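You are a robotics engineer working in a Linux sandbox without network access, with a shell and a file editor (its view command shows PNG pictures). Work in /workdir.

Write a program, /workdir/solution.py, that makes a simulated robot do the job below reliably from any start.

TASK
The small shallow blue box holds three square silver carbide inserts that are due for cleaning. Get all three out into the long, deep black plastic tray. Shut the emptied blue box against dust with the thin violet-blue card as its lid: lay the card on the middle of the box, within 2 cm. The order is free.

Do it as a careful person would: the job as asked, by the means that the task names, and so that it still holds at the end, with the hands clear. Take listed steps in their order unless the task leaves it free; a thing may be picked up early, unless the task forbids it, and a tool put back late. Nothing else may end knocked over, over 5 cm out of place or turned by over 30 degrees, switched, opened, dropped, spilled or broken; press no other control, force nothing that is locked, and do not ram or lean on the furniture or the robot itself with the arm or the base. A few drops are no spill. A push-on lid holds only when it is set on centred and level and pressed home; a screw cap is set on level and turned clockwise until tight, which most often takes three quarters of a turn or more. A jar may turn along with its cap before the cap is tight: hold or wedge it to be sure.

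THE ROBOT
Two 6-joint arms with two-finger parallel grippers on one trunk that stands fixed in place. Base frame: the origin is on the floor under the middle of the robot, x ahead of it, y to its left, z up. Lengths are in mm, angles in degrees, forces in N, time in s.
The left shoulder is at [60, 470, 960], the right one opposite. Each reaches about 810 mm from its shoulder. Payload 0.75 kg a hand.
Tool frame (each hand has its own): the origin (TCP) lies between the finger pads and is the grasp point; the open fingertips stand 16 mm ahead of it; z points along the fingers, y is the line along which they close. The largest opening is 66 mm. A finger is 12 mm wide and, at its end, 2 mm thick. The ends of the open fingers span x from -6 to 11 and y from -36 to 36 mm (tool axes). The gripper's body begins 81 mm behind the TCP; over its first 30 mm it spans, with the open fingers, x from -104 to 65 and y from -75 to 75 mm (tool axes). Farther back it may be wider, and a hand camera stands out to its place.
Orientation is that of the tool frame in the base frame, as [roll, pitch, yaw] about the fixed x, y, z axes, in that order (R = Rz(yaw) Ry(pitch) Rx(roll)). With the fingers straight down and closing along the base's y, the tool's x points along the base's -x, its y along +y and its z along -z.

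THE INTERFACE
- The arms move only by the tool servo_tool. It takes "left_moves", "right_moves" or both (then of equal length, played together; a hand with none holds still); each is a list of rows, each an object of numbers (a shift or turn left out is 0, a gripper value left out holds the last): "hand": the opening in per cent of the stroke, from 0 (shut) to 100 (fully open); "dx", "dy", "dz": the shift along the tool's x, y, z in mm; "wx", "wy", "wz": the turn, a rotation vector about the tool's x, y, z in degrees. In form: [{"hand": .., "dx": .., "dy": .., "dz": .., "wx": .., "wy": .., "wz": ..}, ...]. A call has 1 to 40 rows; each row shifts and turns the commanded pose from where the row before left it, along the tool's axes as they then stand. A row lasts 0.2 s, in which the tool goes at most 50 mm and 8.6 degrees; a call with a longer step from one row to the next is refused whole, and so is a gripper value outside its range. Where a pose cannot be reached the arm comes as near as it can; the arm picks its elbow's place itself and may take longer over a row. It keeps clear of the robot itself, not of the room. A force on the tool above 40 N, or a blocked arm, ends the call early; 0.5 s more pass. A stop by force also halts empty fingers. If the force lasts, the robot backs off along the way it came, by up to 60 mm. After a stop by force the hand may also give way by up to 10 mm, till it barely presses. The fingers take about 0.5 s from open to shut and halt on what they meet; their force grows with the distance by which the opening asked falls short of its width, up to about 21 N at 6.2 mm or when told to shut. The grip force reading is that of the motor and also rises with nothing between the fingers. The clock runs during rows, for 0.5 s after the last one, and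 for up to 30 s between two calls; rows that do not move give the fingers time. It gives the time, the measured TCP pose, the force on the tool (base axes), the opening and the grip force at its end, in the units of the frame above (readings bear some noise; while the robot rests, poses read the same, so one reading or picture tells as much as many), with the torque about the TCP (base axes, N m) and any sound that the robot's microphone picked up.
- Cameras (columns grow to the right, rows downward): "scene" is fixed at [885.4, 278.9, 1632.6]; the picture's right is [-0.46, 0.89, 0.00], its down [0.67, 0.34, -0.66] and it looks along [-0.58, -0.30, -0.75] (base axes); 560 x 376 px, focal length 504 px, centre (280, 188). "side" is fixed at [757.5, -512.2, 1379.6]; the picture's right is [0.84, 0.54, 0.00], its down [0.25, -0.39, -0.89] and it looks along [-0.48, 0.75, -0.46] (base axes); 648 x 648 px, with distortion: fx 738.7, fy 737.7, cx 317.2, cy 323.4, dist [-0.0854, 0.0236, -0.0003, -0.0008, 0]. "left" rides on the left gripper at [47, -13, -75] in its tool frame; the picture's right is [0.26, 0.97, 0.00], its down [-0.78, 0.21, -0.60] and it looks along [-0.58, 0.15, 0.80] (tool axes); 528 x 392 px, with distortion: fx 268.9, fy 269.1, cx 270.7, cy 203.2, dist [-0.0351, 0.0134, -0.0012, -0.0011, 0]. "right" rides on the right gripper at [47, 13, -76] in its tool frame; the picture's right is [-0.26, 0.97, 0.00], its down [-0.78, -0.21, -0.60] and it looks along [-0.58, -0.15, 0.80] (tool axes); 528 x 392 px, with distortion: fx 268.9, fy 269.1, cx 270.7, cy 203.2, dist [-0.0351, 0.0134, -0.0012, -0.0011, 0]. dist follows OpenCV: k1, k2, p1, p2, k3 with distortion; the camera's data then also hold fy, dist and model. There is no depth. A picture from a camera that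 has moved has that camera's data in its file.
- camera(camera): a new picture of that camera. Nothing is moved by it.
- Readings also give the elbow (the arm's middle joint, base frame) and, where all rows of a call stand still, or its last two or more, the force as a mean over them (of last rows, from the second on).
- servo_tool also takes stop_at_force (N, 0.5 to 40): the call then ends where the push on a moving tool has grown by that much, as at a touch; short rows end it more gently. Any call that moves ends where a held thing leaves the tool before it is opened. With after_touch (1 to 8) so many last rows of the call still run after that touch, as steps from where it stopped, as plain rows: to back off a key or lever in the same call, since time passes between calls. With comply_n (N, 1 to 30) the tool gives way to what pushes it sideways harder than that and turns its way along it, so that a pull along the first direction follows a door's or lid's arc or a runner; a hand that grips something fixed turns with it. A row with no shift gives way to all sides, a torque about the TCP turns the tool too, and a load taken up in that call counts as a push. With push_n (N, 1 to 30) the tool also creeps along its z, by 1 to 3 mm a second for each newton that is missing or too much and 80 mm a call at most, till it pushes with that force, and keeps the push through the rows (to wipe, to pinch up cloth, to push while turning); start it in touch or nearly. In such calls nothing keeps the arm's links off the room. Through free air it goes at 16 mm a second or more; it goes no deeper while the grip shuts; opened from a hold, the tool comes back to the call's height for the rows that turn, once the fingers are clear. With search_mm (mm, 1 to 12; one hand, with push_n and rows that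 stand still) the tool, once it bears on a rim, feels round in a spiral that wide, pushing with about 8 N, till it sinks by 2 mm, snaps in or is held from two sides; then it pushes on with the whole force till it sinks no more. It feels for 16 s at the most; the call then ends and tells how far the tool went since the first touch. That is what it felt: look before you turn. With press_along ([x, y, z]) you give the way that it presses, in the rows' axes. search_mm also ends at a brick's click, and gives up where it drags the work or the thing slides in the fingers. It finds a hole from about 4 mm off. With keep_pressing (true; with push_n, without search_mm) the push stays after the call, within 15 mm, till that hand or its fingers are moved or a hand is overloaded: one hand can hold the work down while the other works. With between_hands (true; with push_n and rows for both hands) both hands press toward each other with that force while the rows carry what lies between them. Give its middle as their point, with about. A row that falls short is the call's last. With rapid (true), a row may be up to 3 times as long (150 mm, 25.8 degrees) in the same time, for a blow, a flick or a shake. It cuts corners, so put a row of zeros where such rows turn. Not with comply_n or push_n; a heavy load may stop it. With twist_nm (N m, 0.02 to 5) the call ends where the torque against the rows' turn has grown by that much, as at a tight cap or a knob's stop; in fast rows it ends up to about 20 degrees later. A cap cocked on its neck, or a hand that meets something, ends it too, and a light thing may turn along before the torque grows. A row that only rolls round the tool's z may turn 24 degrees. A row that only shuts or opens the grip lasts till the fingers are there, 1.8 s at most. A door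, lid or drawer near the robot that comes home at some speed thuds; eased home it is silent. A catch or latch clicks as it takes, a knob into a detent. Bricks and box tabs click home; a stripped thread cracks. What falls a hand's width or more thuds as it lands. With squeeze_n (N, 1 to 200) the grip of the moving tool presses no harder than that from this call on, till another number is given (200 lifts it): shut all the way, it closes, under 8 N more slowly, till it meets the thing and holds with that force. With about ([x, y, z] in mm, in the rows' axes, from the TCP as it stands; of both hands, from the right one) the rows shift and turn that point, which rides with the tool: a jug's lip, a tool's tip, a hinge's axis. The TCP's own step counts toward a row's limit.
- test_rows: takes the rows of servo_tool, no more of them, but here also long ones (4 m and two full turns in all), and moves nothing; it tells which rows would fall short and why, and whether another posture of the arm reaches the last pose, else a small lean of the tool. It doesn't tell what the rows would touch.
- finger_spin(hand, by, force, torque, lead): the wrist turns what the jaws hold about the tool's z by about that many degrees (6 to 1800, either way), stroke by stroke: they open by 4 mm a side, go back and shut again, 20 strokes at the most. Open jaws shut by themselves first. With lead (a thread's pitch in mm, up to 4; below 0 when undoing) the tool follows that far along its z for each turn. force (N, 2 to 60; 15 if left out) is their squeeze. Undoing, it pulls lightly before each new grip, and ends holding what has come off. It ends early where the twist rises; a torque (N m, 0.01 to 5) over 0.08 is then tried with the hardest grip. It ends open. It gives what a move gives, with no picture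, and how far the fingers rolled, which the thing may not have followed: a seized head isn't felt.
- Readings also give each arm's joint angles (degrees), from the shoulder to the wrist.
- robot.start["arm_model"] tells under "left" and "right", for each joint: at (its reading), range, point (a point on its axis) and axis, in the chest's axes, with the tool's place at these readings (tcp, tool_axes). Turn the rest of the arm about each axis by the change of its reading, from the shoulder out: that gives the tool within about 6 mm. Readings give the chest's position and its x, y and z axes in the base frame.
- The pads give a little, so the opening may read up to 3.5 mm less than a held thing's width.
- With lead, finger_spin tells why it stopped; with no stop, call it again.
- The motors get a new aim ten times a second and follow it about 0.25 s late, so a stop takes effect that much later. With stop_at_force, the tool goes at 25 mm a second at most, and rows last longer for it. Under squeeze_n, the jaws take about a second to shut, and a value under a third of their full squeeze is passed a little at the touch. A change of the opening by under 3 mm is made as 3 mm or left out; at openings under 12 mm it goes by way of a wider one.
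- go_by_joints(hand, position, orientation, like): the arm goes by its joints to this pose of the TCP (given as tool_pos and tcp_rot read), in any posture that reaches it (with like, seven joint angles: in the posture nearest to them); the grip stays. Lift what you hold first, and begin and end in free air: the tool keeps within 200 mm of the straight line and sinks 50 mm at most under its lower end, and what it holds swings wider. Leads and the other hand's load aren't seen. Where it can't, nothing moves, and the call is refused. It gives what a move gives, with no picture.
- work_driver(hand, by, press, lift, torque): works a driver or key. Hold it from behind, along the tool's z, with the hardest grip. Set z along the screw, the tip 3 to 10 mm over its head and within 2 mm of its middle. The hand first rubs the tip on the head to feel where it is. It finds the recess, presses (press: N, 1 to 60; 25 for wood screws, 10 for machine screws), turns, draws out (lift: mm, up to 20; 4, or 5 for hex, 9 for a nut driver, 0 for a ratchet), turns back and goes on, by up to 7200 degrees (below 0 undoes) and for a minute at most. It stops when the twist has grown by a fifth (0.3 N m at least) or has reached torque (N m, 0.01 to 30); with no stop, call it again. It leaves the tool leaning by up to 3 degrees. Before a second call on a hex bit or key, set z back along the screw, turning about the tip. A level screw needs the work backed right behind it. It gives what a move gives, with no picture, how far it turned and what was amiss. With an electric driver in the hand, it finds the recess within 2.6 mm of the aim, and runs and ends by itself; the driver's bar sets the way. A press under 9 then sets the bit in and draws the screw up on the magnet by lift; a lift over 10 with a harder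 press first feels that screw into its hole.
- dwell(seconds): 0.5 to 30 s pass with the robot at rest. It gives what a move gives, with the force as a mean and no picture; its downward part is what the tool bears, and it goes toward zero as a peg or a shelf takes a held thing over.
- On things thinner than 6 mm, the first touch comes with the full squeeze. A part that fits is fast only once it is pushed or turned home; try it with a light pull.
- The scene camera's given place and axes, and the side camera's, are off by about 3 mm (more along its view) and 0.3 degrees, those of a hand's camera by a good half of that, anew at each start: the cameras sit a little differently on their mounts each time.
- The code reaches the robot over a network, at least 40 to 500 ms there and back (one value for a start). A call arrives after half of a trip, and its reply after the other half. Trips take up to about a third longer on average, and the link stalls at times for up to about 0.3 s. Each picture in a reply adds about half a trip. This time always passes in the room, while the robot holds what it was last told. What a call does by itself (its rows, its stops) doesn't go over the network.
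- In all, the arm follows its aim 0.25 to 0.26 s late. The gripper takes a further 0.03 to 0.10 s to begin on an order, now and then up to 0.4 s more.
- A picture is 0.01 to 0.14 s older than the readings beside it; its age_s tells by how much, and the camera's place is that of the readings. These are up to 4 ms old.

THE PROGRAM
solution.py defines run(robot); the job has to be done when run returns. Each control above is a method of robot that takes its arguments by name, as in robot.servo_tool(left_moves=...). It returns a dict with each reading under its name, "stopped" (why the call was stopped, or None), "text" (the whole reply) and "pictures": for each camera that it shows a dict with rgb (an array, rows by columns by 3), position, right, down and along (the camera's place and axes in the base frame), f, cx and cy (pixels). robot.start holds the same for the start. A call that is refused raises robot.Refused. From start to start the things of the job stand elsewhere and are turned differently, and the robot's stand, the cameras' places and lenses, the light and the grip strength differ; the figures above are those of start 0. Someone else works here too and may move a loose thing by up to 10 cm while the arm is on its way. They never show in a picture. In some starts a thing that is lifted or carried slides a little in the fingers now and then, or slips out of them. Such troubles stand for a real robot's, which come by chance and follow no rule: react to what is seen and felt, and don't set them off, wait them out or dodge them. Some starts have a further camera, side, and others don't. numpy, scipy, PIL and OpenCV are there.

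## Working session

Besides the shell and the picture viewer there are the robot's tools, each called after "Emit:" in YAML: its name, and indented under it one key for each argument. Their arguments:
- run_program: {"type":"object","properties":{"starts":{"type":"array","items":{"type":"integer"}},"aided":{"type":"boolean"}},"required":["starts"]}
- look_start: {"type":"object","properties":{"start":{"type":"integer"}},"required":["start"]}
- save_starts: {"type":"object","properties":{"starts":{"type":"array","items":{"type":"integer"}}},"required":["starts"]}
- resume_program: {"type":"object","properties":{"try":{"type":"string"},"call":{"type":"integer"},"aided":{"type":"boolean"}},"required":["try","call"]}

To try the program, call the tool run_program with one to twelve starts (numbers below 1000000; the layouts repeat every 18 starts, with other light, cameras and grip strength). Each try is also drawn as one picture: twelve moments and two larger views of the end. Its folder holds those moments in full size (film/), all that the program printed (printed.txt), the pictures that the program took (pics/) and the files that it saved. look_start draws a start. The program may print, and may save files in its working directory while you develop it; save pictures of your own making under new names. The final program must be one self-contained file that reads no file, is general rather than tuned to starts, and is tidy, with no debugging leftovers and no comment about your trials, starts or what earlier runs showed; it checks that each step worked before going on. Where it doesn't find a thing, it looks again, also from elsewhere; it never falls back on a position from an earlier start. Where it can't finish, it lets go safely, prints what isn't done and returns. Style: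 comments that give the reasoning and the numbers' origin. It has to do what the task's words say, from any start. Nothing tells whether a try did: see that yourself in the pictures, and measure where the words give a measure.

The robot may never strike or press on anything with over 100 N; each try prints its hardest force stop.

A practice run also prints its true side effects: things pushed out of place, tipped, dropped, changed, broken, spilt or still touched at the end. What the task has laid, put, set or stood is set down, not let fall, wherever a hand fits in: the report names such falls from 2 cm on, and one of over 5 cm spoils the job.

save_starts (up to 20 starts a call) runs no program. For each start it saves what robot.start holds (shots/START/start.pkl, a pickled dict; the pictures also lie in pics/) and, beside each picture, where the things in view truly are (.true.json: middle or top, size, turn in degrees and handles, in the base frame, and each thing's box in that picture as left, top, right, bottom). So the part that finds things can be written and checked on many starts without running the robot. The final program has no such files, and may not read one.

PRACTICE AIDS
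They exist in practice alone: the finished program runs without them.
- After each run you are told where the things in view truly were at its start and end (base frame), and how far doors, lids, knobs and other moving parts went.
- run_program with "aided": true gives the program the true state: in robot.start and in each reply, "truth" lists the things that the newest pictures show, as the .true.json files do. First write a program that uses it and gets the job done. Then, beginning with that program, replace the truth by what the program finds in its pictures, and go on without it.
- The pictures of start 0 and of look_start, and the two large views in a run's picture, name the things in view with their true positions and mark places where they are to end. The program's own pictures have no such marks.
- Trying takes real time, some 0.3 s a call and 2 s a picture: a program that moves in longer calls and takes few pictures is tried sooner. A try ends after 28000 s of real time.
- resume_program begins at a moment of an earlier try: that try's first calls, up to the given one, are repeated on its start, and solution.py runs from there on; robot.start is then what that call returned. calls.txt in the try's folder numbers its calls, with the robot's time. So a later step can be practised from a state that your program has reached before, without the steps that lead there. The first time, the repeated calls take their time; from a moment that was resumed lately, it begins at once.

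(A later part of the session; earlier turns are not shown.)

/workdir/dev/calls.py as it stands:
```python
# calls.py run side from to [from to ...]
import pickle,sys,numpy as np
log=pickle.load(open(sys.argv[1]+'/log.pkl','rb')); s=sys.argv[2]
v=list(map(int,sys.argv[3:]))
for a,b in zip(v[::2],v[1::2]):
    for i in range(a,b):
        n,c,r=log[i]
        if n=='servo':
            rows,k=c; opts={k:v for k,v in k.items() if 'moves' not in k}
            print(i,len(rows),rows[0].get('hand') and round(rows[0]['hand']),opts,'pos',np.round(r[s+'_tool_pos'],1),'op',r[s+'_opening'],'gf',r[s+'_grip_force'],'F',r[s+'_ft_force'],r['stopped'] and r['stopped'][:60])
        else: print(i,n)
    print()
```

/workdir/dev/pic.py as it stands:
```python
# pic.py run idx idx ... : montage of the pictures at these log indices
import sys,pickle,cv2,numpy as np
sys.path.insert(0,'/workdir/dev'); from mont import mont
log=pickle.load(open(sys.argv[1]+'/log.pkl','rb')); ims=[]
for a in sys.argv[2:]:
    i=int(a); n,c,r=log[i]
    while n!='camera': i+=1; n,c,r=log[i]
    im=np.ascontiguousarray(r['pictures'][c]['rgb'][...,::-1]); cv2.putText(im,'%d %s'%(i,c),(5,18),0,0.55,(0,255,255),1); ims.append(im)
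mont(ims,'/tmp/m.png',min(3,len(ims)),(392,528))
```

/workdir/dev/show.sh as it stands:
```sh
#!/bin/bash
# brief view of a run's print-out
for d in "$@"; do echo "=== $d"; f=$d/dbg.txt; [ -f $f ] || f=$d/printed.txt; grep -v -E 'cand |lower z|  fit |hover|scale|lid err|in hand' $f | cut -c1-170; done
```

Emit:
run_program:
  starts: [32,33,36,37,40,41,44,53]

```text
start 32: the program ran to its end; ended at 332 s after 222 calls; force stops 0; side effects: none; picture: runs/032_start32/film.png
truly, at the start (base frame, mm): carbide insert middle [340.0, 6.0, 885.0], turned -90.0 degrees; green wet grinder trough middle [461.0, 58.0, 914.0], turned -2.0 degrees; carbide insert middle [345.0, 45.0, 885.0], turned -90.0 degrees; carbide insert middle [340.0, 30.0, 885.0], turned -90.0 degrees; diamond hone card middle [303.0, 252.0, 882.0], turned -90.0 degrees; insert tray middle [340.0, 30.0, 888.0], turned -90.0 degrees; beech blank middle [374.0, -230.0, 900.0], turned -85.0 degrees; wax tin lid middle [504.0, -250.0, 916.0], turned -90.0 degrees; worn carbide insert middle [579.0, 470.0, 954.0], turned -108.0 degrees; wax tin middle [504.0, -250.0, 899.0], turned -90.0 degrees; helical cutterhead middle [579.0, 480.0, 923.0], turned -90.0 degrees; polishing block middle [584.0, 140.0, 896.0], turned -5.0 degrees; sanding block middle [584.0, -150.0, 895.0], turned -5.0 degrees; cutterhead cradle middle [579.0, 470.0, 903.0], turned -90.0 degrees; star wrench middle [690.0, 260.0, 889.0], turned -90.0 degrees; walnut panel middle [609.0, 10.0, 889.0], turned -90.0 degrees
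truly, at the end (base frame, mm): carbide insert middle [423.0, 52.0, 885.0], turned -6.0 degrees; green wet grinder trough middle [450.0, 146.0, 914.0], turned -2.0 degrees; carbide insert middle [442.0, 85.0, 885.0], turned -2.0 degrees; carbide insert middle [448.0, 133.0, 885.0], turned -65.0 degrees; diamond hone card middle [333.0, 30.0, 898.0], turned -90.0 degrees; insert tray middle [331.0, 29.0, 888.0], turned -89.0 degrees; beech blank middle [374.0, -230.0, 900.0], turned -85.0 degrees; wax tin lid middle [504.0, -250.0, 916.0], turned -90.0 degrees; wax tin middle [504.0, -250.0, 899.0], turned -90.0 degrees; wooden mallet middle [494.0, -410.0, 910.0], turned 2.0 degrees; helical cutterhead middle [579.0, 480.0, 923.0], turned -90.0 degrees; cutterhead cradle middle [579.0, 470.0, 903.0], turned -90.0 degrees; beeswax puck middle [614.0, -270.0, 891.0], turned -90.0 degrees
[32] Trying again: a move didn't finish: stopped in row 7 (left hand): the held thing left the tool; the commanded 
[55] Trying again: a move didn't finish: stopped in row 4 (left hand): the held thing left the tool; the commanded 
[110]    SOUND 110 ['heard: thud']
[111] Trying again: a move didn't finish: stopped in row 5 (left hand): the held thing left the tool; the commanded 
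[177] Trying again: a move didn't finish: stopped in row 11 (left hand): the held thing left the tool; the commanded
[222] The inserts lie in the tray and the card lies on the box.

start 33: the program ran to its end; ended at 214 s after 150 calls; force stops 0; side effects: none; picture: runs/032_start33/film.png
truly, at the start (base frame, mm): carbide insert middle [390.0, 6.0, 885.0], turned -90.0 degrees; green wet grinder trough middle [510.0, 30.0, 914.0], turned 0.0 degrees; carbide insert middle [395.0, 45.0, 885.0], turned -90.0 degrees; carbide insert middle [390.0, 30.0, 885.0], turned -90.0 degrees; diamond hone card middle [521.0, 232.0, 882.0], turned -90.0 degrees; insert tray middle [390.0, 30.0, 888.0], turned -90.0 degrees; beech blank middle [424.0, -230.0, 900.0], turned -85.0 degrees; wax tin lid middle [554.0, -250.0, 916.0], turned -90.0 degrees; polishing block middle [634.0, 140.0, 896.0], turned -5.0 degrees; wax tin middle [554.0, -250.0, 899.0], turned -90.0 degrees; sanding block middle [634.0, -150.0, 895.0], turned -5.0 degrees
truly, at the end (base frame, mm): carbide insert middle [505.0, 67.0, 885.0], turned -88.0 degrees; green wet grinder trough middle [503.0, 30.0, 914.0], turned 1.0 degrees; carbide insert middle [512.0, 43.0, 885.0], turned -177.0 degrees; carbide insert middle [510.0, 100.0, 885.0], turned -87.0 degrees; diamond hone card middle [390.0, 26.0, 898.0], turned -89.0 degrees; insert tray middle [390.0, 25.0, 888.0], turned -90.0 degrees; beech blank middle [424.0, -230.0, 900.0], turned -85.0 degrees; wax tin lid middle [554.0, -250.0, 916.0], turned -90.0 degrees; wax tin middle [554.0, -250.0, 899.0], turned -90.0 degrees; worn carbide insert middle [629.0, 470.0, 954.0], turned -108.0 degrees; wooden mallet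 middle [544.0, -410.0, 910.0], turned 2.0 degrees; helical cutterhead middle [629.0, 480.0, 923.0], turned -90.0 degrees
[150] The inserts lie in the tray and the card lies on the box.

start 36: the program ran to its end; ended at 247 s after 156 calls; force stops 0; side effects: none; picture: runs/032_start36/film.png
truly, at the start (base frame, mm): carbide insert middle [440.0, 6.0, 885.0], turned -90.0 degrees; green wet grinder trough middle [560.0, 30.0, 914.0], turned 0.0 degrees; carbide insert middle [445.0, 45.0, 885.0], turned -90.0 degrees; carbide insert middle [440.0, 30.0, 885.0], turned -90.0 degrees; diamond hone card middle [528.0, 228.0, 882.0], turned -90.0 degrees; insert tray middle [440.0, 30.0, 888.0], turned -90.0 degrees; beech blank middle [474.0, -230.0, 900.0], turned -85.0 degrees; wax tin lid middle [604.0, -250.0, 916.0], turned -90.0 degrees; wax tin middle [604.0, -250.0, 899.0], turned -90.0 degrees
truly, at the end (base frame, mm): carbide insert middle [572.0, 70.0, 885.0], turned -88.0 degrees; green wet grinder trough middle [557.0, 30.0, 914.0], turned 1.0 degrees; carbide insert middle [582.0, 116.0, 885.0], turned -179.0 degrees; carbide insert middle [574.0, 95.0, 885.0], turned -88.0 degrees; diamond hone card middle [439.0, 29.0, 898.0], turned -90.0 degrees; insert tray middle [439.0, 27.0, 888.0], turned -90.0 degrees; beech blank middle [474.0, -230.0, 900.0], turned -85.0 degrees; wax tin lid middle [604.0, -250.0, 916.0], turned -90.0 degrees; wax tin middle [604.0, -250.0, 899.0], turned -90.0 degrees
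[156] The inserts lie in the tray and the card lies on the box.

start 37: the program ran to its end; ended at 208 s after 148 calls; force stops 0; side effects: none; picture: runs/032_start37/film.png
truly, at the start (base frame, mm): carbide insert middle [340.0, 6.0, 885.0], turned -90.0 degrees; green wet grinder trough middle [460.0, 30.0, 914.0], turned 0.0 degrees; carbide insert middle [345.0, 45.0, 885.0], turned -90.0 degrees; carbide insert middle [340.0, 30.0, 885.0], turned -90.0 degrees; diamond hone card middle [415.0, 254.0, 882.0], turned -90.0 degrees; insert tray middle [340.0, 30.0, 888.0], turned -90.0 degrees; beech blank middle [374.0, -230.0, 900.0], turned -85.0 degrees; wax tin lid middle [504.0, -250.0, 916.0], turned -90.0 degrees; wax tin middle [504.0, -250.0, 899.0], turned -90.0 degrees; polishing block middle [584.0, 140.0, 896.0], turned -5.0 degrees; sanding block middle [584.0, -150.0, 895.0], turned -5.0 degrees; walnut panel middle [609.0, 10.0, 889.0], turned -90.0 degrees; worn carbide insert middle [579.0, 470.0, 954.0], turned -108.0 degrees; star wrench middle [690.0, 260.0, 889.0], turned -90.0 degrees; helical cutterhead middle [579.0, 480.0, 923.0], turned -90.0 degrees
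truly, at the end (base frame, mm): carbide insert middle [459.0, 100.0, 885.0], turned -91.0 degrees; green wet grinder trough middle [458.0, 29.0, 914.0], turned 0.0 degrees; carbide insert middle [465.0, 73.0, 885.0], turned 1.0 degrees; carbide insert middle [468.0, 46.0, 885.0], turned -90.0 degrees; diamond hone card middle [336.0, 28.0, 898.0], turned -90.0 degrees; insert tray middle [334.0, 25.0, 888.0], turned -90.0 degrees; beech blank middle [374.0, -230.0, 900.0], turned -85.0 degrees; wax tin lid middle [504.0, -250.0, 916.0], turned -90.0 degrees; wax tin middle [504.0, -250.0, 899.0], turned -90.0 degrees; helical cutterhead middle [579.0, 480.0, 923.0], turned -90.0 degrees; wooden mallet middle [494.0, -410.0, 910.0], turned 2.0 degrees; cutterhead cradle middle [579.0, 470.0, 903.0], turned -90.0 degrees
[148] The inserts lie in the tray and the card lies on the box.

start 40: the program ran to its end; ended at 258 s after 176 calls; force stops 0; side effects: none; picture: runs/032_start40/film.png
truly, at the start (base frame, mm): carbide insert middle [340.0, 6.0, 885.0], turned -90.0 degrees; green wet grinder trough middle [451.0, 133.0, 914.0], turned 177.0 degrees; carbide insert middle [345.0, 45.0, 885.0], turned -90.0 degrees; carbide insert middle [340.0, 30.0, 885.0], turned -90.0 degrees; diamond hone card middle [316.0, 207.0, 882.0], turned -90.0 degrees; insert tray middle [340.0, 30.0, 888.0], turned -90.0 degrees; beech blank middle [374.0, -230.0, 900.0], turned -85.0 degrees; wooden mallet middle [494.0, -410.0, 910.0], turned 2.0 degrees; worn carbide insert middle [579.0, 470.0, 954.0], turned -108.0 degrees; polishing block middle [584.0, 140.0, 896.0], turned -5.0 degrees; wax tin lid middle [504.0, -250.0, 916.0], turned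 -90.0 degrees; helical cutterhead middle [579.0, 480.0, 923.0], turned -90.0 degrees; wax tin middle [504.0, -250.0, 899.0], turned -90.0 degrees; star wrench middle [690.0, 260.0, 889.0], turned -90.0 degrees; cutterhead cradle middle [579.0, 470.0, 903.0], turned -90.0 degrees
truly, at the end (base frame, mm): green wet grinder trough middle [451.0, 133.0, 914.0], turned 177.0 degrees; carbide insert middle [445.0, 66.0, 887.0], turned 158.0 degrees; diamond hone card middle [331.0, 26.0, 898.0], turned -91.0 degrees; insert tray middle [332.0, 25.0, 888.0], turned -90.0 degrees; beech blank middle [374.0, -230.0, 900.0], turned -85.0 degrees; wax tin lid middle [504.0, -250.0, 916.0], turned -90.0 degrees; wax tin middle [504.0, -250.0, 899.0], turned -90.0 degrees; worn carbide insert middle [579.0, 470.0, 954.0], turned -108.0 degrees; wooden mallet middle [494.0, -410.0, 910.0], turned 2.0 degrees; helical cutterhead middle [579.0, 480.0, 923.0], turned -90.0 degrees; cutterhead cradle middle [579.0, 470.0, 903.0], turned -90.0 degrees; beeswax puck middle [614.0, -270.0, 891.0], turned -90.0 degrees
[24] Trying again: a move didn't finish: stopped in row 5 (left hand): the held thing left the tool; the commanded 
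[84] Trying again: a move didn't finish: stopped in row 4 (left hand): the held thing left the tool; the commanded 
[176] The inserts lie in the tray and the card lies on the box.

start 41: the program ran to its end; ended at 244 s after 173 calls; force stops 0; side effects: none; picture: runs/032_start41/film.png
truly, at the start (base frame, mm): carbide insert middle [440.0, 6.0, 885.0], turned -90.0 degrees; green wet grinder trough middle [562.0, 111.0, 914.0], turned -176.0 degrees; carbide insert middle [445.0, 45.0, 885.0], turned -90.0 degrees; carbide insert middle [440.0, 30.0, 885.0], turned -90.0 degrees; diamond hone card middle [457.0, 178.0, 882.0], turned -90.0 degrees; insert tray middle [440.0, 30.0, 888.0], turned -90.0 degrees; beech blank middle [474.0, -230.0, 900.0], turned -85.0 degrees; wax tin lid middle [604.0, -250.0, 916.0], turned -90.0 degrees
truly, at the end (base frame, mm): carbide insert middle [558.0, 130.0, 885.0], turned -84.0 degrees; green wet grinder trough middle [558.0, 110.0, 914.0], turned -175.0 degrees; carbide insert middle [558.0, 197.0, 885.0], turned -85.0 degrees; carbide insert middle [560.0, 162.0, 885.0], turned -84.0 degrees; diamond hone card middle [436.0, 26.0, 898.0], turned 89.0 degrees; insert tray middle [440.0, 26.0, 888.0], turned -90.0 degrees; beech blank middle [474.0, -230.0, 900.0], turned -85.0 degrees; wax tin lid middle [604.0, -250.0, 916.0], turned -90.0 degrees
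[173] The inserts lie in the tray and the card lies on the box.

start 44: the program ran to its end; ended at 375 s after 246 calls; force stops 0; side effects: none; picture: runs/032_start44/film.png
truly, at the start (base frame, mm): carbide insert middle [340.0, -44.0, 885.0], turned -90.0 degrees; green wet grinder trough middle [448.0, -39.0, 914.0], turned -177.0 degrees; carbide insert middle [345.0, -5.0, 885.0], turned -90.0 degrees; carbide insert middle [340.0, -20.0, 885.0], turned -90.0 degrees; diamond hone card middle [328.0, 175.0, 882.0], turned -90.0 degrees; insert tray middle [340.0, -20.0, 888.0], turned -90.0 degrees; beech blank middle [374.0, -280.0, 900.0], turned -85.0 degrees; wax tin lid middle [504.0, -300.0, 916.0], turned -90.0 degrees; wax tin middle [504.0, -300.0, 899.0], turned -90.0 degrees; sanding block middle [584.0, -200.0, 895.0], turned -5.0 degrees; polishing block middle [584.0, 90.0, 896.0], turned -5.0 degrees; walnut panel middle [609.0, -40.0, 889.0], turned -90.0 degrees
truly, at the end (base frame, mm): carbide insert middle [415.0, -110.0, 885.0], turned 2.0 degrees; green wet grinder trough middle [447.0, -40.0, 914.0], turned -177.0 degrees; carbide insert middle [454.0, -60.0, 885.0], turned -86.0 degrees; diamond hone card middle [331.0, -22.0, 898.0], turned -91.0 degrees; insert tray middle [332.0, -22.0, 888.0], turned -91.0 degrees; beech blank middle [374.0, -280.0, 900.0], turned -85.0 degrees; wax tin lid middle [504.0, -300.0, 916.0], turned -90.0 degrees; wax tin middle [504.0, -300.0, 899.0], turned -90.0 degrees; wooden mallet middle [494.0, -460.0, 910.0], turned 2.0 degrees; helical cutterhead middle [579.0, 430.0, 923.0], turned -90.0 degrees; cutterhead cradle middle [579.0, 420.0, 903.0], turned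 -90.0 degrees; beeswax puck middle [614.0, -320.0, 891.0], turned -90.0 degrees; sanding block middle [584.0, -200.0, 895.0], turned -5.0 degrees
[29] Trying again: a move didn't finish: stopped in row 14 (right hand): the held thing left the tool; the commande
[55] Trying again: a move didn't finish: stopped in row 6 (right hand): the held thing left the tool; the commanded
[80] Trying again: a move didn't finish: stopped in row 7 (right hand): the held thing left the tool; the commanded
[138] Trying again: a move didn't finish: stopped in row 5 (right hand): the held thing left the tool; the commanded
[170] Trying again: a move didn't finish: stopped in row 5 (right hand): the held thing left the tool; the commanded
[246] The inserts lie in the tray and the card lies on the box.

start 53: the program ran to its end; ended at 649 s after 449 calls; force stops 0; side effects: none; picture: runs/032_start53/film.png
truly, at the start (base frame, mm): carbide insert middle [390.0, -44.0, 885.0], turned -90.0 degrees; green wet grinder trough middle [490.0, -13.0, 914.0], turned -178.0 degrees; carbide insert middle [395.0, -5.0, 885.0], turned -90.0 degrees; carbide insert middle [390.0, -20.0, 885.0], turned -90.0 degrees; diamond hone card middle [515.0, 198.0, 882.0], turned -90.0 degrees; insert tray middle [390.0, -20.0, 888.0], turned -90.0 degrees; beech blank middle [424.0, -280.0, 900.0], turned -85.0 degrees; wax tin lid middle [554.0, -300.0, 916.0], turned -90.0 degrees; wax tin middle [554.0, -300.0, 899.0], turned -90.0 degrees; polishing block middle [634.0, 90.0, 896.0], turned -5.0 degrees; sanding block middle [634.0, -200.0, 895.0], turned -5.0 degrees
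truly, at the end (base frame, mm): carbide insert middle [494.0, -79.0, 885.0], turned -91.0 degrees; green wet grinder trough middle [487.0, -13.0, 914.0], turned -179.0 degrees; carbide insert middle [498.0, -52.0, 885.0], turned -180.0 degrees; carbide insert middle [465.0, -33.0, 885.0], turned 127.0 degrees; diamond hone card middle [434.0, 184.0, 882.0], turned -92.0 degrees; insert tray middle [374.0, -9.0, 888.0], turned -94.0 degrees; beech blank middle [424.0, -280.0, 900.0], turned -85.0 degrees; wax tin lid middle [554.0, -300.0, 916.0], turned -90.0 degrees; wax tin middle [554.0, -300.0, 899.0], turned -90.0 degrees; worn carbide insert middle [629.0, 420.0, 954.0], turned -108.0 degrees; insert screw middle [629.0, 420.0, 951.0], turned -90.0 degrees; helical cutterhead middle [629.0, 430.0, 923.0], turned -90.0 degrees; wooden mallet middle [544.0, -460.0, 910.0], turned 2.0 degrees
[28] Trying again: a move didn't finish: stopped in row 4 (right hand): the held thing left the tool; the commanded
[83] Trying again: a move didn't finish: stopped in row 6 (right hand): the held thing left the tool; the commanded
[109] Trying again: the insert isn't in the fingers
[194] Trying again: the insert isn't in the fingers
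[230] Trying again: the insert isn't in the fingers
[331] Trying again: a move didn't finish: stopped in row 10 (left hand): the held thing left the tool; the commanded
[365] Trying again: no room for the fingers at the box
[373] Trying again: no room for the fingers at the box
[381] Trying again: no room for the fingers at the box
[389] Trying again: no room for the fingers at the box
[398] Trying again: no room for the fingers at the box
[406] Trying again: no room for the fingers at the box
[414] Trying again: no room for the fingers at the box
[423] Trying again: no room for the fingers at the box
[431] Trying again: no room for the fingers at the box
[440] Trying again: no room for the fingers at the box
[448] Trying again: no room for the fingers at the box
[449] Not done: the box isn't seen to be shut with the card
```

```bash
cd /workdir && dev/show.sh runs/032_start53 | grep -v "in tray\|tray tray" | head -120
```

```text
=== runs/032_start53
[4] survey tray at (489.6, -10.8, 880.0), turned -88.5 0.9
[4] survey box at (392.0, -14.0, 880.0), turned -88.5 0.65
[4] survey card at (514.8, 203.4, 880.0), turned -88.5 0.61
[10] take insert at (387.5, -15.6, 883.7), turned 0.2 hold(op 23 turn 90 lean 10 roll 0 shift [-0.6  0. ] up 0 cost 0.8 short 0.0 None)
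[22]   down: off [-1.4  0.1 -0.7] tilt [-1.1  0.6 -0. ]
[23]   grip 14.4 [389.  -18.4 886.2]
[25] drop hold(op 22 turn 180 lean 10 roll -7 shift [-65.   8.] up 0 cost 1.3 short 0.0 None) [501.7 -78.2 882.6]
[27]    STOPPED 27 stopped in row 4 (right hand): the held thing left the tool; the commanded pose is now the measured one
[28] Trying again: a move didn't finish: stopped in row 4 (right hand): the held thing left the tool; the commanded pose is now the measured one
[36] take insert at (384.4, -41.4, 885.3), turned 0.2 hold(op 23 turn 90 lean 0 roll 0 shift [0. 0.] up 0 cost 0.0 short 0.0 None)
[49]   down: off [-1.3 -0.8 -0.6] tilt [ 0.1  0.2 -0. ]
[50]   grip 14.4 [383.7 -40.6 884.7]
[52] drop hold(op 22 turn 180 lean 10 roll -7 shift [-65.   8.] up 0 cost 1.6 short 0.0 None) [501.4 -79.3 883.7]
[70] take insert at (393.1, 1.1, 883.7), turned -0.0 hold(op 23 turn 180 lean -15 roll 0 shift [-2.1  0. ] up 0 cost 2.0 short 0.0 None)
[80]   down: off [ 1.1 -0.7 -1. ] tilt [-0.2 -0.2  0. ]
[81]   grip 14.1 [396.2   2.1 886.5]
[82]    STOPPED 82 stopped in row 6 (right hand): the held thing left the tool; the commanded pose is now the measured one
[83] Trying again: a move didn't finish: stopped in row 6 (right hand): the held thing left the tool; the commanded pose is now the measured one
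[92] take insert at (384.4, 15.2, 884.3), turned 2.2 hold(op 23 turn 90 lean 15 roll 0 shift [0.1 0. ] up 0 cost 1.2 short 0.0 None)
[107]   down: off [ 0.4  0.3 -1.1] tilt [-0.7  0.3 -0. ]
[109]   grip 0.0 [384.8  18.8 889.2]
[109] Trying again: the insert isn't in the fingers
[118] draw insert at (401.0, 15.7, 884.9), turned 8.0 [-28.8   6.4   4. ] hold(op 39.4171 turn -170 lean 15 roll 0 shift [  2.1 -23.7] up 2.4 cost 27.1 short 0.0 None) 13
[137]    DESYNC [-0.2  0.8 -7.5 -0.5  6.9  1.3]
[142] draw insert at (397.1, 17.0, 884.7), turned 7.8 [-25.7  -0.3   4. ] hold(op 35.5567 turn -170 lean 15 roll 0 shift [  2.1 -18.8] up 2.4 cost 26.8 short 0.0 None) 13
[160] draw insert at (395.3, 17.3, 884.8), turned 7.7 [-23.9  -4.1   4. ] hold(op 47.9502 turn -30 lean -35 roll 0 shift [ -5. -25.] up 2.4 cost 243.0 short 21.5 tray) 13
[160] slide box at (398.6, -6.7, 880.8), turned -91.7 [-26.5  -0.7   0. ] hold(op 0 turn 270 lean -15 roll 0 shift [-2.1  0. ] up 4 cost 1.8 short 0.0 None)
[173] take insert at (372.3, 15.8, 885.2), turned 7.4 hold(op 23 turn 90 lean 15 roll 0 shift [2.1 0. ] up 0 cost 2.7 short 0.0 None)
[192]   down: off [-1.9 -1.2 -1. ] tilt [ 0.3  0.5 -0. ]
[194]   grip 0.0 [373.   16.9 886.8]
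[194] Trying again: the insert isn't in the fingers
[203] take insert at (369.5, 11.9, 884.9), turned 80.5 hold(op 20 turn 90 lean -10 roll -3 shift [-1.4  0. ] up 0 cost 4.5 short 0.9 box)
[228]   down: off [ 0.8  0.5 -1.2] tilt [-0.1  0.3  0. ]
[230]   grip 0.0 [374.4  16.1 885.9]
[230] Trying again: the insert isn't in the fingers
[232]    DESYNC [-0.   1.3 -8.9  0.7  6.9 -1.2]
[241] take insert at (376.8, -11.0, 885.2), turned -3.8 hold(op 23 turn 180 lean -10 roll 0 shift [-1.4  0. ] up 0 cost 1.2 short 0.0 None)
[254]   down: off [ 0.1 -1.3 -1.1] tilt [0.2 0.5 0. ]
[255]   grip 14.4 [380.2 -10.6 885.9]
[257] drop hold(op 22 turn 180 lean 15 roll -7 shift [-40.   8.] up 0 cost 4.8 short 0.0 None) [498.4 -53.5 884.1]
[287] card plan (hold(op 64 turn 0 lean 5 roll 0 shift [0.5 0. ] up 0 cost 0.3 short 0.0 None), hold(op 61 turn 0 lean 5 roll 0 shift [0.5 0. ] up 0 cost 18.0 short 5.1 t
[287] slide box at (379.2, -4.1, 880.1), turned -92.4 [-10.1  -0.3   0. ] hold(op 0 turn 0 lean 10 roll 0 shift [1.4 0. ] up 4 cost 0.4 short 0.0 None)
[311] card plan (hold(op 64 turn 0 lean 10 roll 0 shift [1. 0.] up 0 cost 0.6 short 0.0 None), hold(op 61 turn 0 lean 10 roll 0 shift [1. 0.] up 0 cost 1.6 short 0.8 tray
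[311] take card at (514.8, 198.5, 879.3), turned -89.4 hold(op 64 turn 0 lean 10 roll 0 shift [1. 0.] up 0 cost 0.6 short 0.0 None)
[325]   down: off [ 1.8  1.1 -0.8] tilt [-0.   0.5  0. ]
[326]   STALL 63.6 [514.7 195.5 881.6]
[327]   STALL 62.1 [514.5 195.5 881.7]
[328]   grip 53.4 [513.1 195.5 881.8]
[329] route [array([369.1, 170. , 911.1]), array([372.6,  -8.7, 911.1])] hold(op 61 turn 0 lean 10 roll 0 shift [1. 0.] up 0 cost 1.9 short 0.8 tray)
[330]    STOPPED 330 stopped in row 10 (left hand): the held thing left the tool; the commanded pose is now the measured one
[331] Trying again: a move didn't finish: stopped in row 10 (left hand): the held thing left the tool; the commanded pose is now the measured one
[345] card plan (hold(op 64 turn 0 lean 5 roll 0 shift [0.5 0. ] up 0 cost 0.3 short 0.0 None), hold(op 61 turn 0 lean 5 roll 0 shift [0.5 0. ] up 0 cost 9.4 short 3.2 tr
[345] slide box at (371.8, -8.1, 880.0), turned -93.1 [-3.3 -0.1  0. ] hold(op 0 turn 0 lean 10 roll 0 shift [1.4 0. ] up 4 cost 0.4 short 0.0 None)
[365] card plan (hold(op 64 turn 0 lean -5 roll 0 shift [-0.5  0. ] up 0 cost 0.3 short 0.0 None), hold(op 61 turn 180 lean -5 roll 0 shift [-0.5  0. ] up 0 cost 14.3 sho
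[365] slide box at (373.2, -9.3, 879.7), turned -93.0 [-0. -0.  0.] hold(op 0 turn 0 lean 10 roll 0 shift [1.4 0. ] up 4 cost 0.4 short 0.0 None)
[365] Trying again: no room for the fingers at the box
[373] card plan (hold(op 64 turn 0 lean 5 roll 0 shift [0.5 0. ] up 0 cost 0.3 short 0.0 None), hold(op 61 turn 0 lean 5 roll 0 shift [0.5 0. ] up 0 cost 16.1 short 4.7 t
[373] slide box at (373.5, -9.3, 880.0), turned -93.0 [-0. -0.  0.] hold(op 0 turn 0 lean 10 roll 0 shift [1.4 0. ] up 4 cost 0.4 short 0.0 None)
[373] Trying again: no room for the fingers at the box
[381] card plan (hold(op 64 turn 0 lean 5 roll 0 shift [0.5 0. ] up 0 cost 0.3 short 0.0 None), hold(op 61 turn 0 lean 5 roll 0 shift [0.5 0. ] up 0 cost 11.9 short 3.7 t
[381] slide box at (373.4, -9.4, 879.9), turned -93.1 [-0. -0.  0.] hold(op 0 turn 0 lean 10 roll 0 shift [1.4 0. ] up 4 cost 0.4 short 0.0 None)
[381] Trying again: no room for the fingers at the box
[389] card plan (hold(op 64 turn 0 lean 5 roll 0 shift [0.5 0. ] up 0 cost 0.3 short 0.0 None), hold(op 61 turn 0 lean 5 roll 0 shift [0.5 0. ] up 0 cost 12.2 short 3.8 t
[389] slide box at (373.6, -9.5, 880.1), turned -93.0 [-0. -0.  0.] hold(op 0 turn 0 lean 10 roll 0 shift [1.4 0. ] up 4 cost 0.5 short 0.0 None)
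[389] Trying again: no room for the fingers at the box
[398] card plan (hold(op 64 turn 0 lean 5 roll 0 shift [0.5 0. ] up 0 cost 0.3 short 0.0 None), hold(op 61 turn 0 lean 5 roll 0 shift [0.5 0. ] up 0 cost 12.0 short 3.7 t
[398] slide box at (373.5, -9.3, 880.4), turned -93.0 [-0. -0.  0.] hold(op 0 turn 0 lean 10 roll 0 shift [1.4 0. ] up 4 cost 0.5 short 0.0 None)
[398] Trying again: no room for the fingers at the box
[406] card plan (hold(op 64 turn 0 lean 5 roll 0 shift [0.5 0. ] up 0 cost 0.3 short 0.0 None), hold(op 61 turn 0 lean 5 roll 0 shift [0.5 0. ] up 0 cost 16.1 short 4.7 t
[406] slide box at (373.4, -9.4, 880.1), turned -93.0 [-0. -0.  0.] hold(op 0 turn 0 lean 10 roll 0 shift [1.4 0. ] up 4 cost 0.4 short 0.0 None)
[406] Trying again: no room for the fingers at the box
[414] card plan (hold(op 64 turn 0 lean 5 roll 0 shift [0.5 0. ] up 0 cost 0.3 short 0.0 None), hold(op 61 turn 0 lean 5 roll 0 shift [0.5 0. ] up 0 cost 14.5 short 4.3 t
[414] slide box at (373.3, -9.5, 880.1), turned -93.0 [-0. -0.  0.] hold(op 0 turn 0 lean 10 roll 0 shift [1.4 0. ] up 4 cost 0.5 short 0.0 None)
[414] Trying again: no room for the fingers at the box
[423] card plan (hold(op 64 turn 0 lean -5 roll 0 shift [-0.5  0. ] up 0 cost 0.3 short 0.0 None), hold(op 61 turn 180 lean -5 roll 0 shift [-0.5  0. ] up 0 cost 15.4 sho
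[423] slide box at (373.5, -9.3, 880.1), turned -93.0 [-0. -0.  0.] hold(op 0 turn 0 lean 10 roll 0 shift [1.4 0. ] up 4 cost 0.4 short 0.0 None)
[423] Trying again: no room for the fingers at the box
[431] card plan (hold(op 64 turn 0 lean -5 roll 0 shift [-0.5  0. ] up 0 cost 0.3 short 0.0 None), hold(op 61 turn 180 lean -5 roll 0 shift [-0.5  0. ] up 0 cost 15.7 sho
[431] slide box at (373.4, -9.5, 879.6), turned -93.0 [-0. -0.  0.] hold(op 0 turn 0 lean 10 roll 0 shift [1.4 0. ] up 4 cost 0.4 short 0.0 None)
[431] Trying again: no room for the fingers at the box
[440] card plan (hold(op 64 turn 0 lean 5 roll 0 shift [0.5 0. ] up 0 cost 0.3 short 0.0 None), hold(op 61 turn 0 lean 5 roll 0 shift [0.5 0. ] up 0 cost 12.9 short 4.0 t
[440] slide box at (373.4, -9.3, 880.1), turned -93.0 [-0. -0.  0.] hold(op 0 turn 0 lean 10 roll 0 shift [1.4 0. ] up 4 cost 0.4 short 0.0 None)
[440] Trying again: no room for the fingers at the box
[448] card plan (hold(op 64 turn 0 lean -5 roll 0 shift [-0.5  0. ] up 0 cost 0.3 short 0.0 None), hold(op 61 turn 180 lean -5 roll 0 shift [-0.5  0. ] up 0 cost 14.9 sho
[448] slide box at (373.3, -9.3, 879.9), turned -93.0 [-0. -0.  0.] hold(op 0 turn 0 lean 10 roll 0 shift [1.4 0. ] up 4 cost 0.4 short 0.0 None)
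[448] Trying again: no room for the fingers at the box
[449] Not done: the box isn't seen to be shut with the card
```

View /workdir/runs/032_start53/film.png

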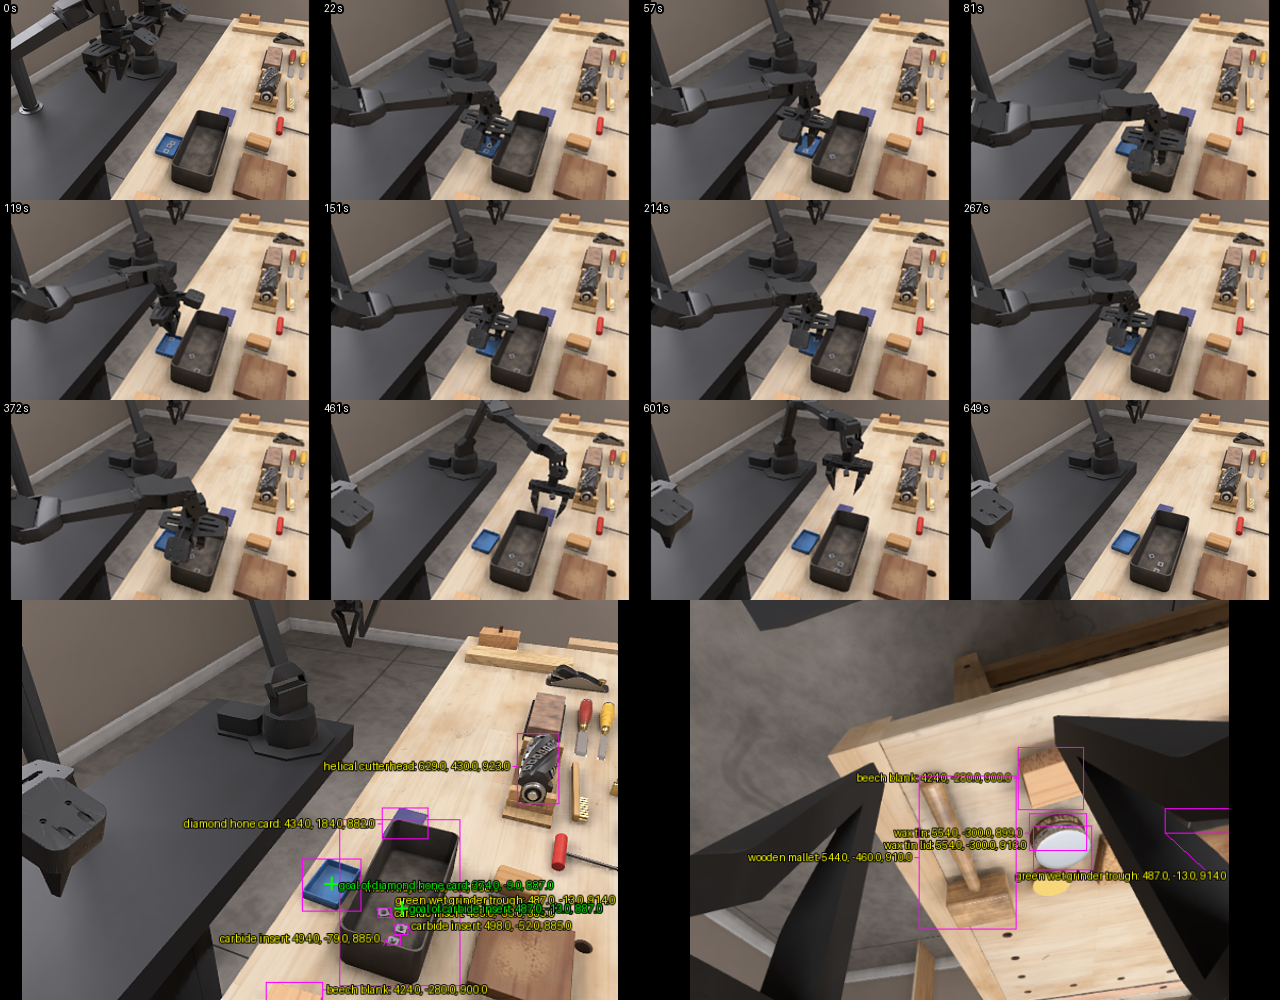

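```bash
cd /workdir && python3 dev/pic.py runs/032_start53 86 106 111 172 191 196 202 227 234 && python3 dev/calls.py runs/032_start53 right 100 111 186 196 222 233
```

```text
100 3 35 {} pos [385.3   7.8 907. ] op 24.3 gf 0.1 F [-13.7, -20.5, -2.6] None
101 camera
102 3 None {} pos [385.5   8.3 901.8] op 24.3 gf 0.1 F [-13.8, -18.2, 2.5] None
103 3 None {} pos [385.5   8.5 901.7] op 24.3 gf 0.0 F [-3.9, -6.7, 8.1] None
104 3 None {} pos [385.6   9.1 901.7] op 24.3 gf 0.0 F [-12.9, -18.6, 4.6] None
105 3 None {} pos [385.8   9.8 901.5] op 24.3 gf 0.0 F [3.5, 1.9, 13.0] None
106 3 None {} pos [385.9  10.2 901.4] op 24.3 gf 0.0 F [4.1, 5.0, 14.6] None
107 camera
108 4 0.0 {'squeeze_n': 200} pos [385.2  11.9 903.9] op 0.0 gf 22.9 F [-10.7, -13.9, 8.9] None
109 4 0.0 {'squeeze_n': 6.0} pos [385.2  12.  903.9] op 0.0 gf 23.4 F [-8.8, -12.1, 10.2] None
110 4 33 {} pos [385.5  12.5 904.6] op 21.9 gf 0.2 F [4.1, 4.2, 1.2] None

186 3 35 {} pos [373.2  11.2 905.2] op 23.4 gf 0.1 F [12.3, 17.1, -0.9] None
187 3 35 {} pos [373.8  10.9 905.6] op 23.4 gf 0.0 F [14.0, 18.4, 1.0] None
188 camera
189 3 None {} pos [373.    9.7 901.6] op 23.1 gf 0.0 F [1.5, 3.6, 12.2] None
190 3 None {} pos [373.1   9.8 901.5] op 23.1 gf 0.1 F [-1.0, -1.1, 12.4] None
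191 3 None {} pos [373.3  10.  901.5] op 23.1 gf 0.0 F [-1.5, -2.0, 13.6] None
192 camera
193 4 0.0 {'squeeze_n': 200} pos [373.9   9.9 901.4] op 0.0 gf 27.4 F [-7.8, -9.2, 9.7] None
194 4 0.0 {'squeeze_n': 6.0} pos [374.    9.9 901.4] op 0.0 gf 27.5 F [-6.5, -7.8, 8.8] None
195 4 33 {} pos [373.7   9.9 902. ] op 21.9 gf 0.0 F [-7.7, -10.4, -3.6] None

222 3 None {} pos [373.9  14.8 902.6] op 20.4 gf 1.0 F [8.2, 11.9, 15.9] None
223 3 None {} pos [373.9  14.7 902.7] op 19.8 gf 0.0 F [-10.3, -18.8, 6.6] None
224 3 None {} pos [373.9  14.7 902.6] op 19.8 gf 0.0 F [-1.3, -3.3, 12.5] None
225 3 None {} pos [374.   15.  902.6] op 20.1 gf 0.2 F [-7.9, -14.0, 10.9] None
226 3 None {} pos [374.1  15.  902.6] op 19.8 gf 0.1 F [1.0, 0.9, 15.9] None
227 3 None {} pos [374.1  15.4 902.4] op 20.4 gf 1.0 F [9.0, 14.8, 22.6] None
228 camera
229 4 0.0 {'squeeze_n': 200} pos [374.4  15.3 902.1] op 0.0 gf 23.2 F [-9.3, -16.7, 11.1] None
230 4 0.0 {'squeeze_n': 6.0} pos [374.4  15.3 902.1] op 0.0 gf 23.0 F [-9.3, -14.0, 11.3] None
231 4 33 {} pos [375.2  16.7 903.1] op 21.9 gf 0.0 F [9.6, 17.4, 6.1] None
232 6 None {} pos [370.2  11.  919.3] op 21.9 gf 0.0 F [0.1, -0.6, -9.5] None
```

View /tmp/m.png

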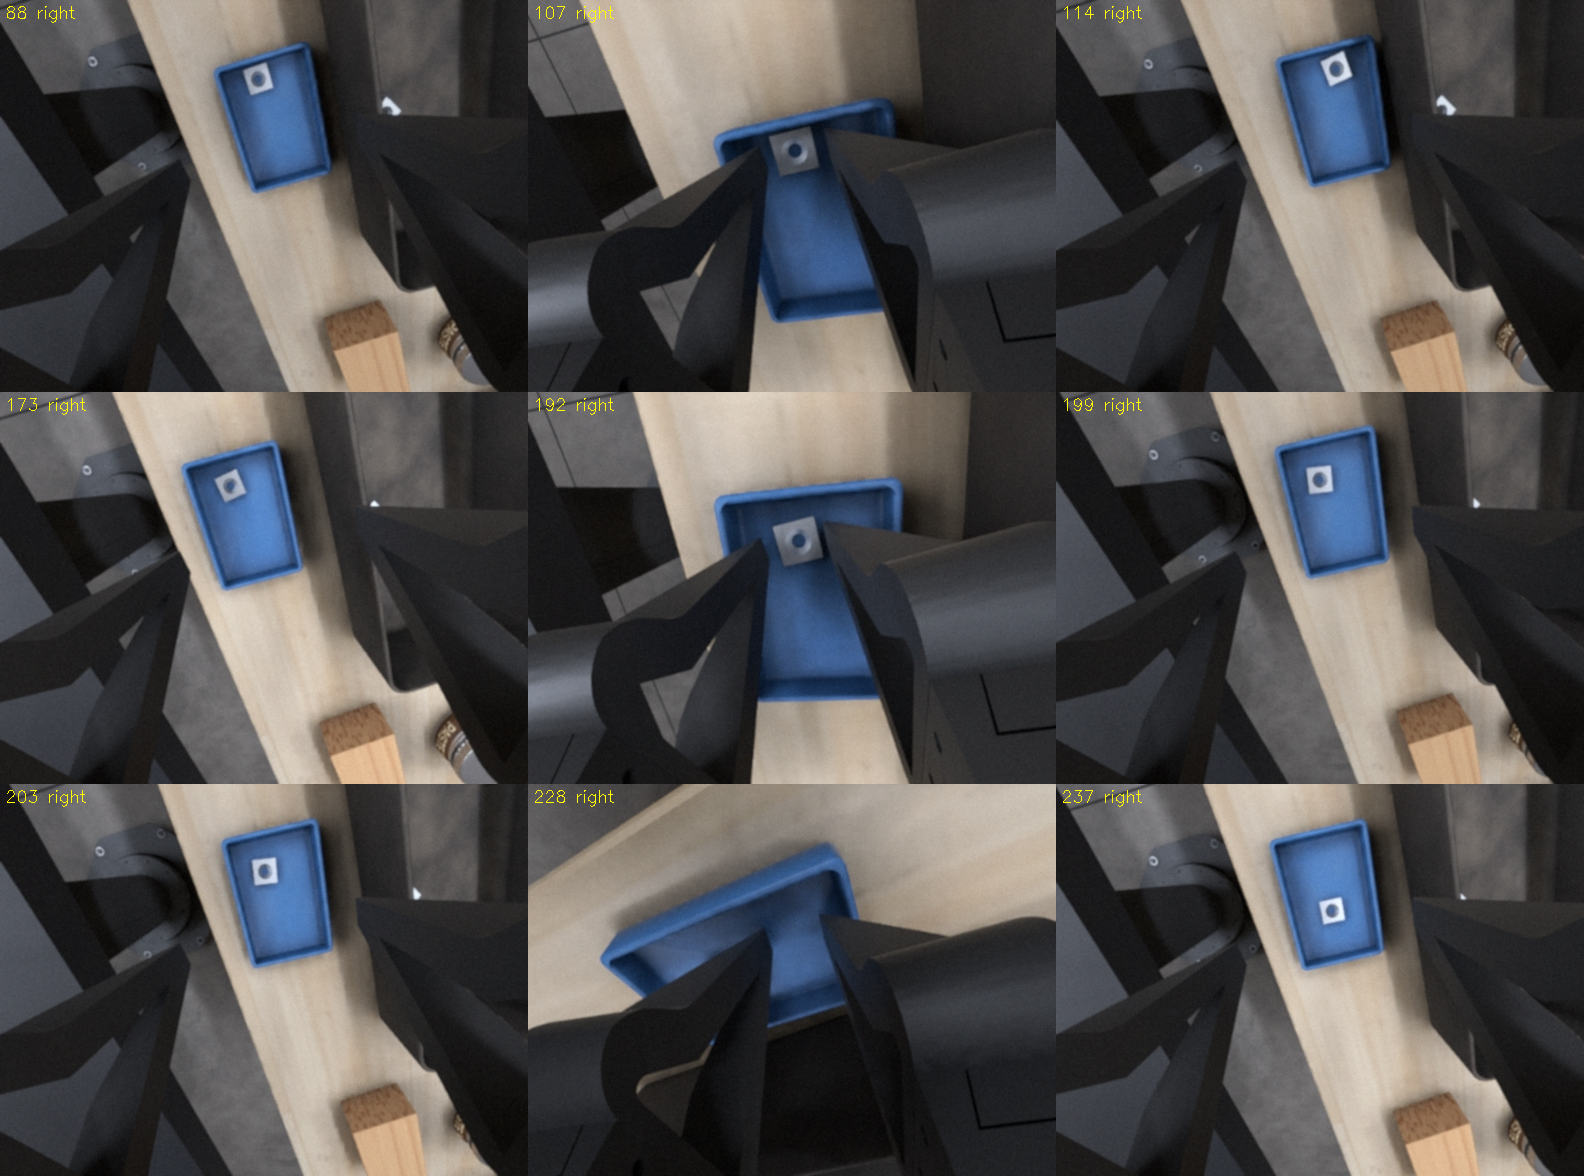

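```bash
cd /workdir && grep -n "^\[\(8[4-9]\|9[0-9]\|10[0-9]\|17[0-9]\|18[0-9]\|19[0-4]\|20[0-9]\|21[0-9]\|22[0-9]\)\]" runs/032_start53/dbg.txt | grep -v "in tray\|tray tray" | cut -c1-170
```

```text
112:[88]     fit box at (388.6, -14.9, 880.3), turned -89.9 0.93/1.00 [-0.8  0.4 -0. ]
114:[90]         scale 1.06
115:[90]       cand insert at (465.3, -29.1, 884.3), turned 40.0 57 -> [465.6 -29.5 884.3] 38 1.0
116:[90]         scale 1.07
117:[90]       cand insert at (495.3, -75.6, 884.3), turned 0.0 44 -> [495.2 -75.7 884.3] -1 1.0
119:[92]     fit box at (388.6, -14.7, 880.3), turned -89.9 0.93/1.00 [-0.6  0.4 -0. ]
120:[92]         scale 1.06
121:[92]       cand insert at (384.1, 15.3, 884.3), turned 0.0 53 -> [384.4  15.2 884.3] 2 1.0
122:[92] take insert at (384.4, 15.2, 884.3), turned 2.2 hold(op 23 turn 90 lean 15 roll 0 shift [0.1 0. ] up 0 cost 1.2 short 0.0 None)
123:[97]     fit box at (388.8, -16.0, 880.3), turned -90.1 0.62/1.00 [-0.8  0.6 -0. ]
124:[97]         scale 1.05
125:[97]       cand insert at (383.9, 14.0, 884.3), turned 0.0 56 -> [384.3  13.9 884.3] 2 1.0
126:[97]   hover 30 err [-0.2  2.1 -0.9]
127:[101]     fit box at (388.9, -16.6, 880.3), turned -90.3 0.59/0.97 [-1.3  0.6 -0. ]
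128:[101]         scale 1.04
129:[101]       cand insert at (384.5, 13.3, 884.3), turned 0.0 57 -> [384.4  13.6 884.3] 2 1.0
130:[101]   hover 7 err [ 0.6  0.8 -0.3]
131:[102]       lower z-floor 1.4 [385.2  15. ] lag 0.86 0.12
132:[103]       lower z-floor 1.3 [385.2  15.2] lag 0.31 0.33
133:[104]       lower z-floor 1.3 [385.3  15.8] lag 0.51 0.28
134:[105]       lower z-floor 1.1 [385.5  16.5] lag 0.71 0.48
135:[106]       lower z-floor 1.0 [385.6  17. ] lag 0.91 0.64
136:[107]     fit box at (389.7, -13.9, 880.2), turned -90.3 0.56/0.97 [-1.4  0.6 -0. ]
137:[107]         scale 1.04
138:[107]       cand insert at (385.3, 16.3, 884.2), turned 0.0 65 -> [385.3  16.4 884.2] 2 1.0
139:[107]   down: off [ 0.4  0.3 -1.1] tilt [-0.7  0.3 -0. ]
140:[109]   grip 0.0 [384.8  18.8 889.2]
141:[109] Trying again: the insert isn't in the fingers
186:[173]     fit box at (376.0, -8.1, 881.2), turned -91.9 0.90/1.00 [-1.7  0.8 -0. ]
187:[173]         scale 1.04
188:[173]       cand insert at (372.2, 15.9, 885.2), turned 10.0 49 -> [372.3  15.8 885.2] 7 1.0
189:[173] take insert at (372.3, 15.8, 885.2), turned 7.4 hold(op 23 turn 90 lean 15 roll 0 shift [2.1 0. ] up 0 cost 2.7 short 0.0 None)
190:[176]     fit box at (376.8, -7.7, 881.0), turned -92.0 0.64/1.00 [-1.5  0.8 -0. ]
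191:[176]         scale 1.04
192:[176]       cand insert at (373.2, 16.2, 885.0), turned 10.0 54 -> [373.1  16.2 885. ] 7 1.0
193:[176]   hover 30 err [ 0.1 -1.  -2.5]
194:[182]     fit box at (376.6, -8.0, 881.0), turned -92.0 0.59/1.00 [-1.6  0.8 -0. ]
195:[182]         scale 1.03
196:[182]       cand insert at (372.9, 16.7, 885.0), turned 10.0 52 -> [372.9  16.1 885. ] 7 1.0
197:[182]   hover 7 err [0.  2.7 1.5]
198:[188]     fit box at (376.8, -7.7, 880.8), turned -92.0 0.58/1.00 [-1.4  0.9 -0. ]
199:[188]         scale 1.03
200:[188]       cand insert at (373.2, 16.4, 884.8), turned 10.0 59 -> [373.2  16.2 884.8] 7 1.0
201:[188]   hover 7 err [-0.  -0.5 -2.2]
202:[189]       lower z-floor 0.8 [372.   16.6] lag 0.68 0.66
203:[190]       lower z-floor 0.7 [372.1  16.7] lag 0.86 0.88
204:[191]       lower z-floor 0.7 [372.3  16.9] lag 1.06 1.07
205:[192]     fit box at (377.2, -6.9, 880.6), turned -92.0 0.55/1.00 [-1.2  1.  -0. ]
206:[192]         scale 1.04
207:[192]       cand insert at (373.6, 17.0, 884.6), turned 10.0 62 -> [373.6  16.9 884.6] 7 1.0
208:[192]   down: off [-1.9 -1.2 -1. ] tilt [ 0.3  0.5 -0. ]
209:[194]   grip 0.0 [373.   16.9 886.8]
210:[194] Trying again: the insert isn't in the fingers
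213:[201]         scale 1.06
214:[201]       cand insert at (463.5, -32.2, 885.0), turned 40.0 57 -> [463.6 -31.9 885. ] 38 1.0
215:[201]         scale 1.07
216:[201]       cand insert at (492.7, -77.9, 885.0), turned 0.0 44 -> [493.1 -78.  885. ] -1 1.0
218:[203]     fit box at (375.1, -7.8, 880.9), turned -93.4 0.91/1.00 [-2.   1.3 -0. ]
219:[203]         scale 1.04
220:[203]       cand insert at (369.8, 11.7, 884.9), turned 80.0 47 -> [369.5  11.9 884.9] 81 1.0
221:[203] take insert at (369.5, 11.9, 884.9), turned 80.5 hold(op 20 turn 90 lean -10 roll -3 shift [-1.4  0. ] up 0 cost 4.5 short 0.9 box)
222:[209]     fit box at (377.8, -5.9, 880.1), turned -93.2 0.54/0.94 [-1.2  0.1 -0. ]
223:[209]   hover 30 err [-3.8 -1.2 -0.8]
224:[215]     fit box at (378.0, -5.7, 879.8), turned -93.3 0.56/0.94 [-1. -0. -0.]
225:[215]   hover 30 err [-0.9 -2.5 -3.5]
226:[220]     fit box at (377.7, -5.7, 879.8), turned -93.4 0.44/0.92 [-1.   0.1 -0. ]
227:[220]   hover 7 err [ 0.   0.  -2.1]
228:[221]       lower z-floor 1.3 [373.3  14.8] lag 0.69 -0.20
229:[222]       lower z-floor 1.2 [373.8  15.6] lag -0.00 -0.03
230:[223]       lower z-floor 1.3 [373.8  15.5] lag 0.20 0.24
231:[224]       lower z-floor 1.2 [373.8  15.5] lag 0.40 0.47
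232:[225]       lower z-floor 1.2 [374.   15.8] lag 0.59 0.67
233:[226]       lower z-floor 1.2 [374.1  15.8] lag 0.79 0.86
234:[227]       lower z-floor 1.0 [374.1  16.2] lag 0.99 1.17
235:[228]     fit box at (379.0, -3.8, 879.6), turned -93.5 0.41/0.92 [-1.   0.2 -0. ]
236:[228]   down: off [ 0.8  0.5 -1.2] tilt [-0.1  0.3  0. ]
```

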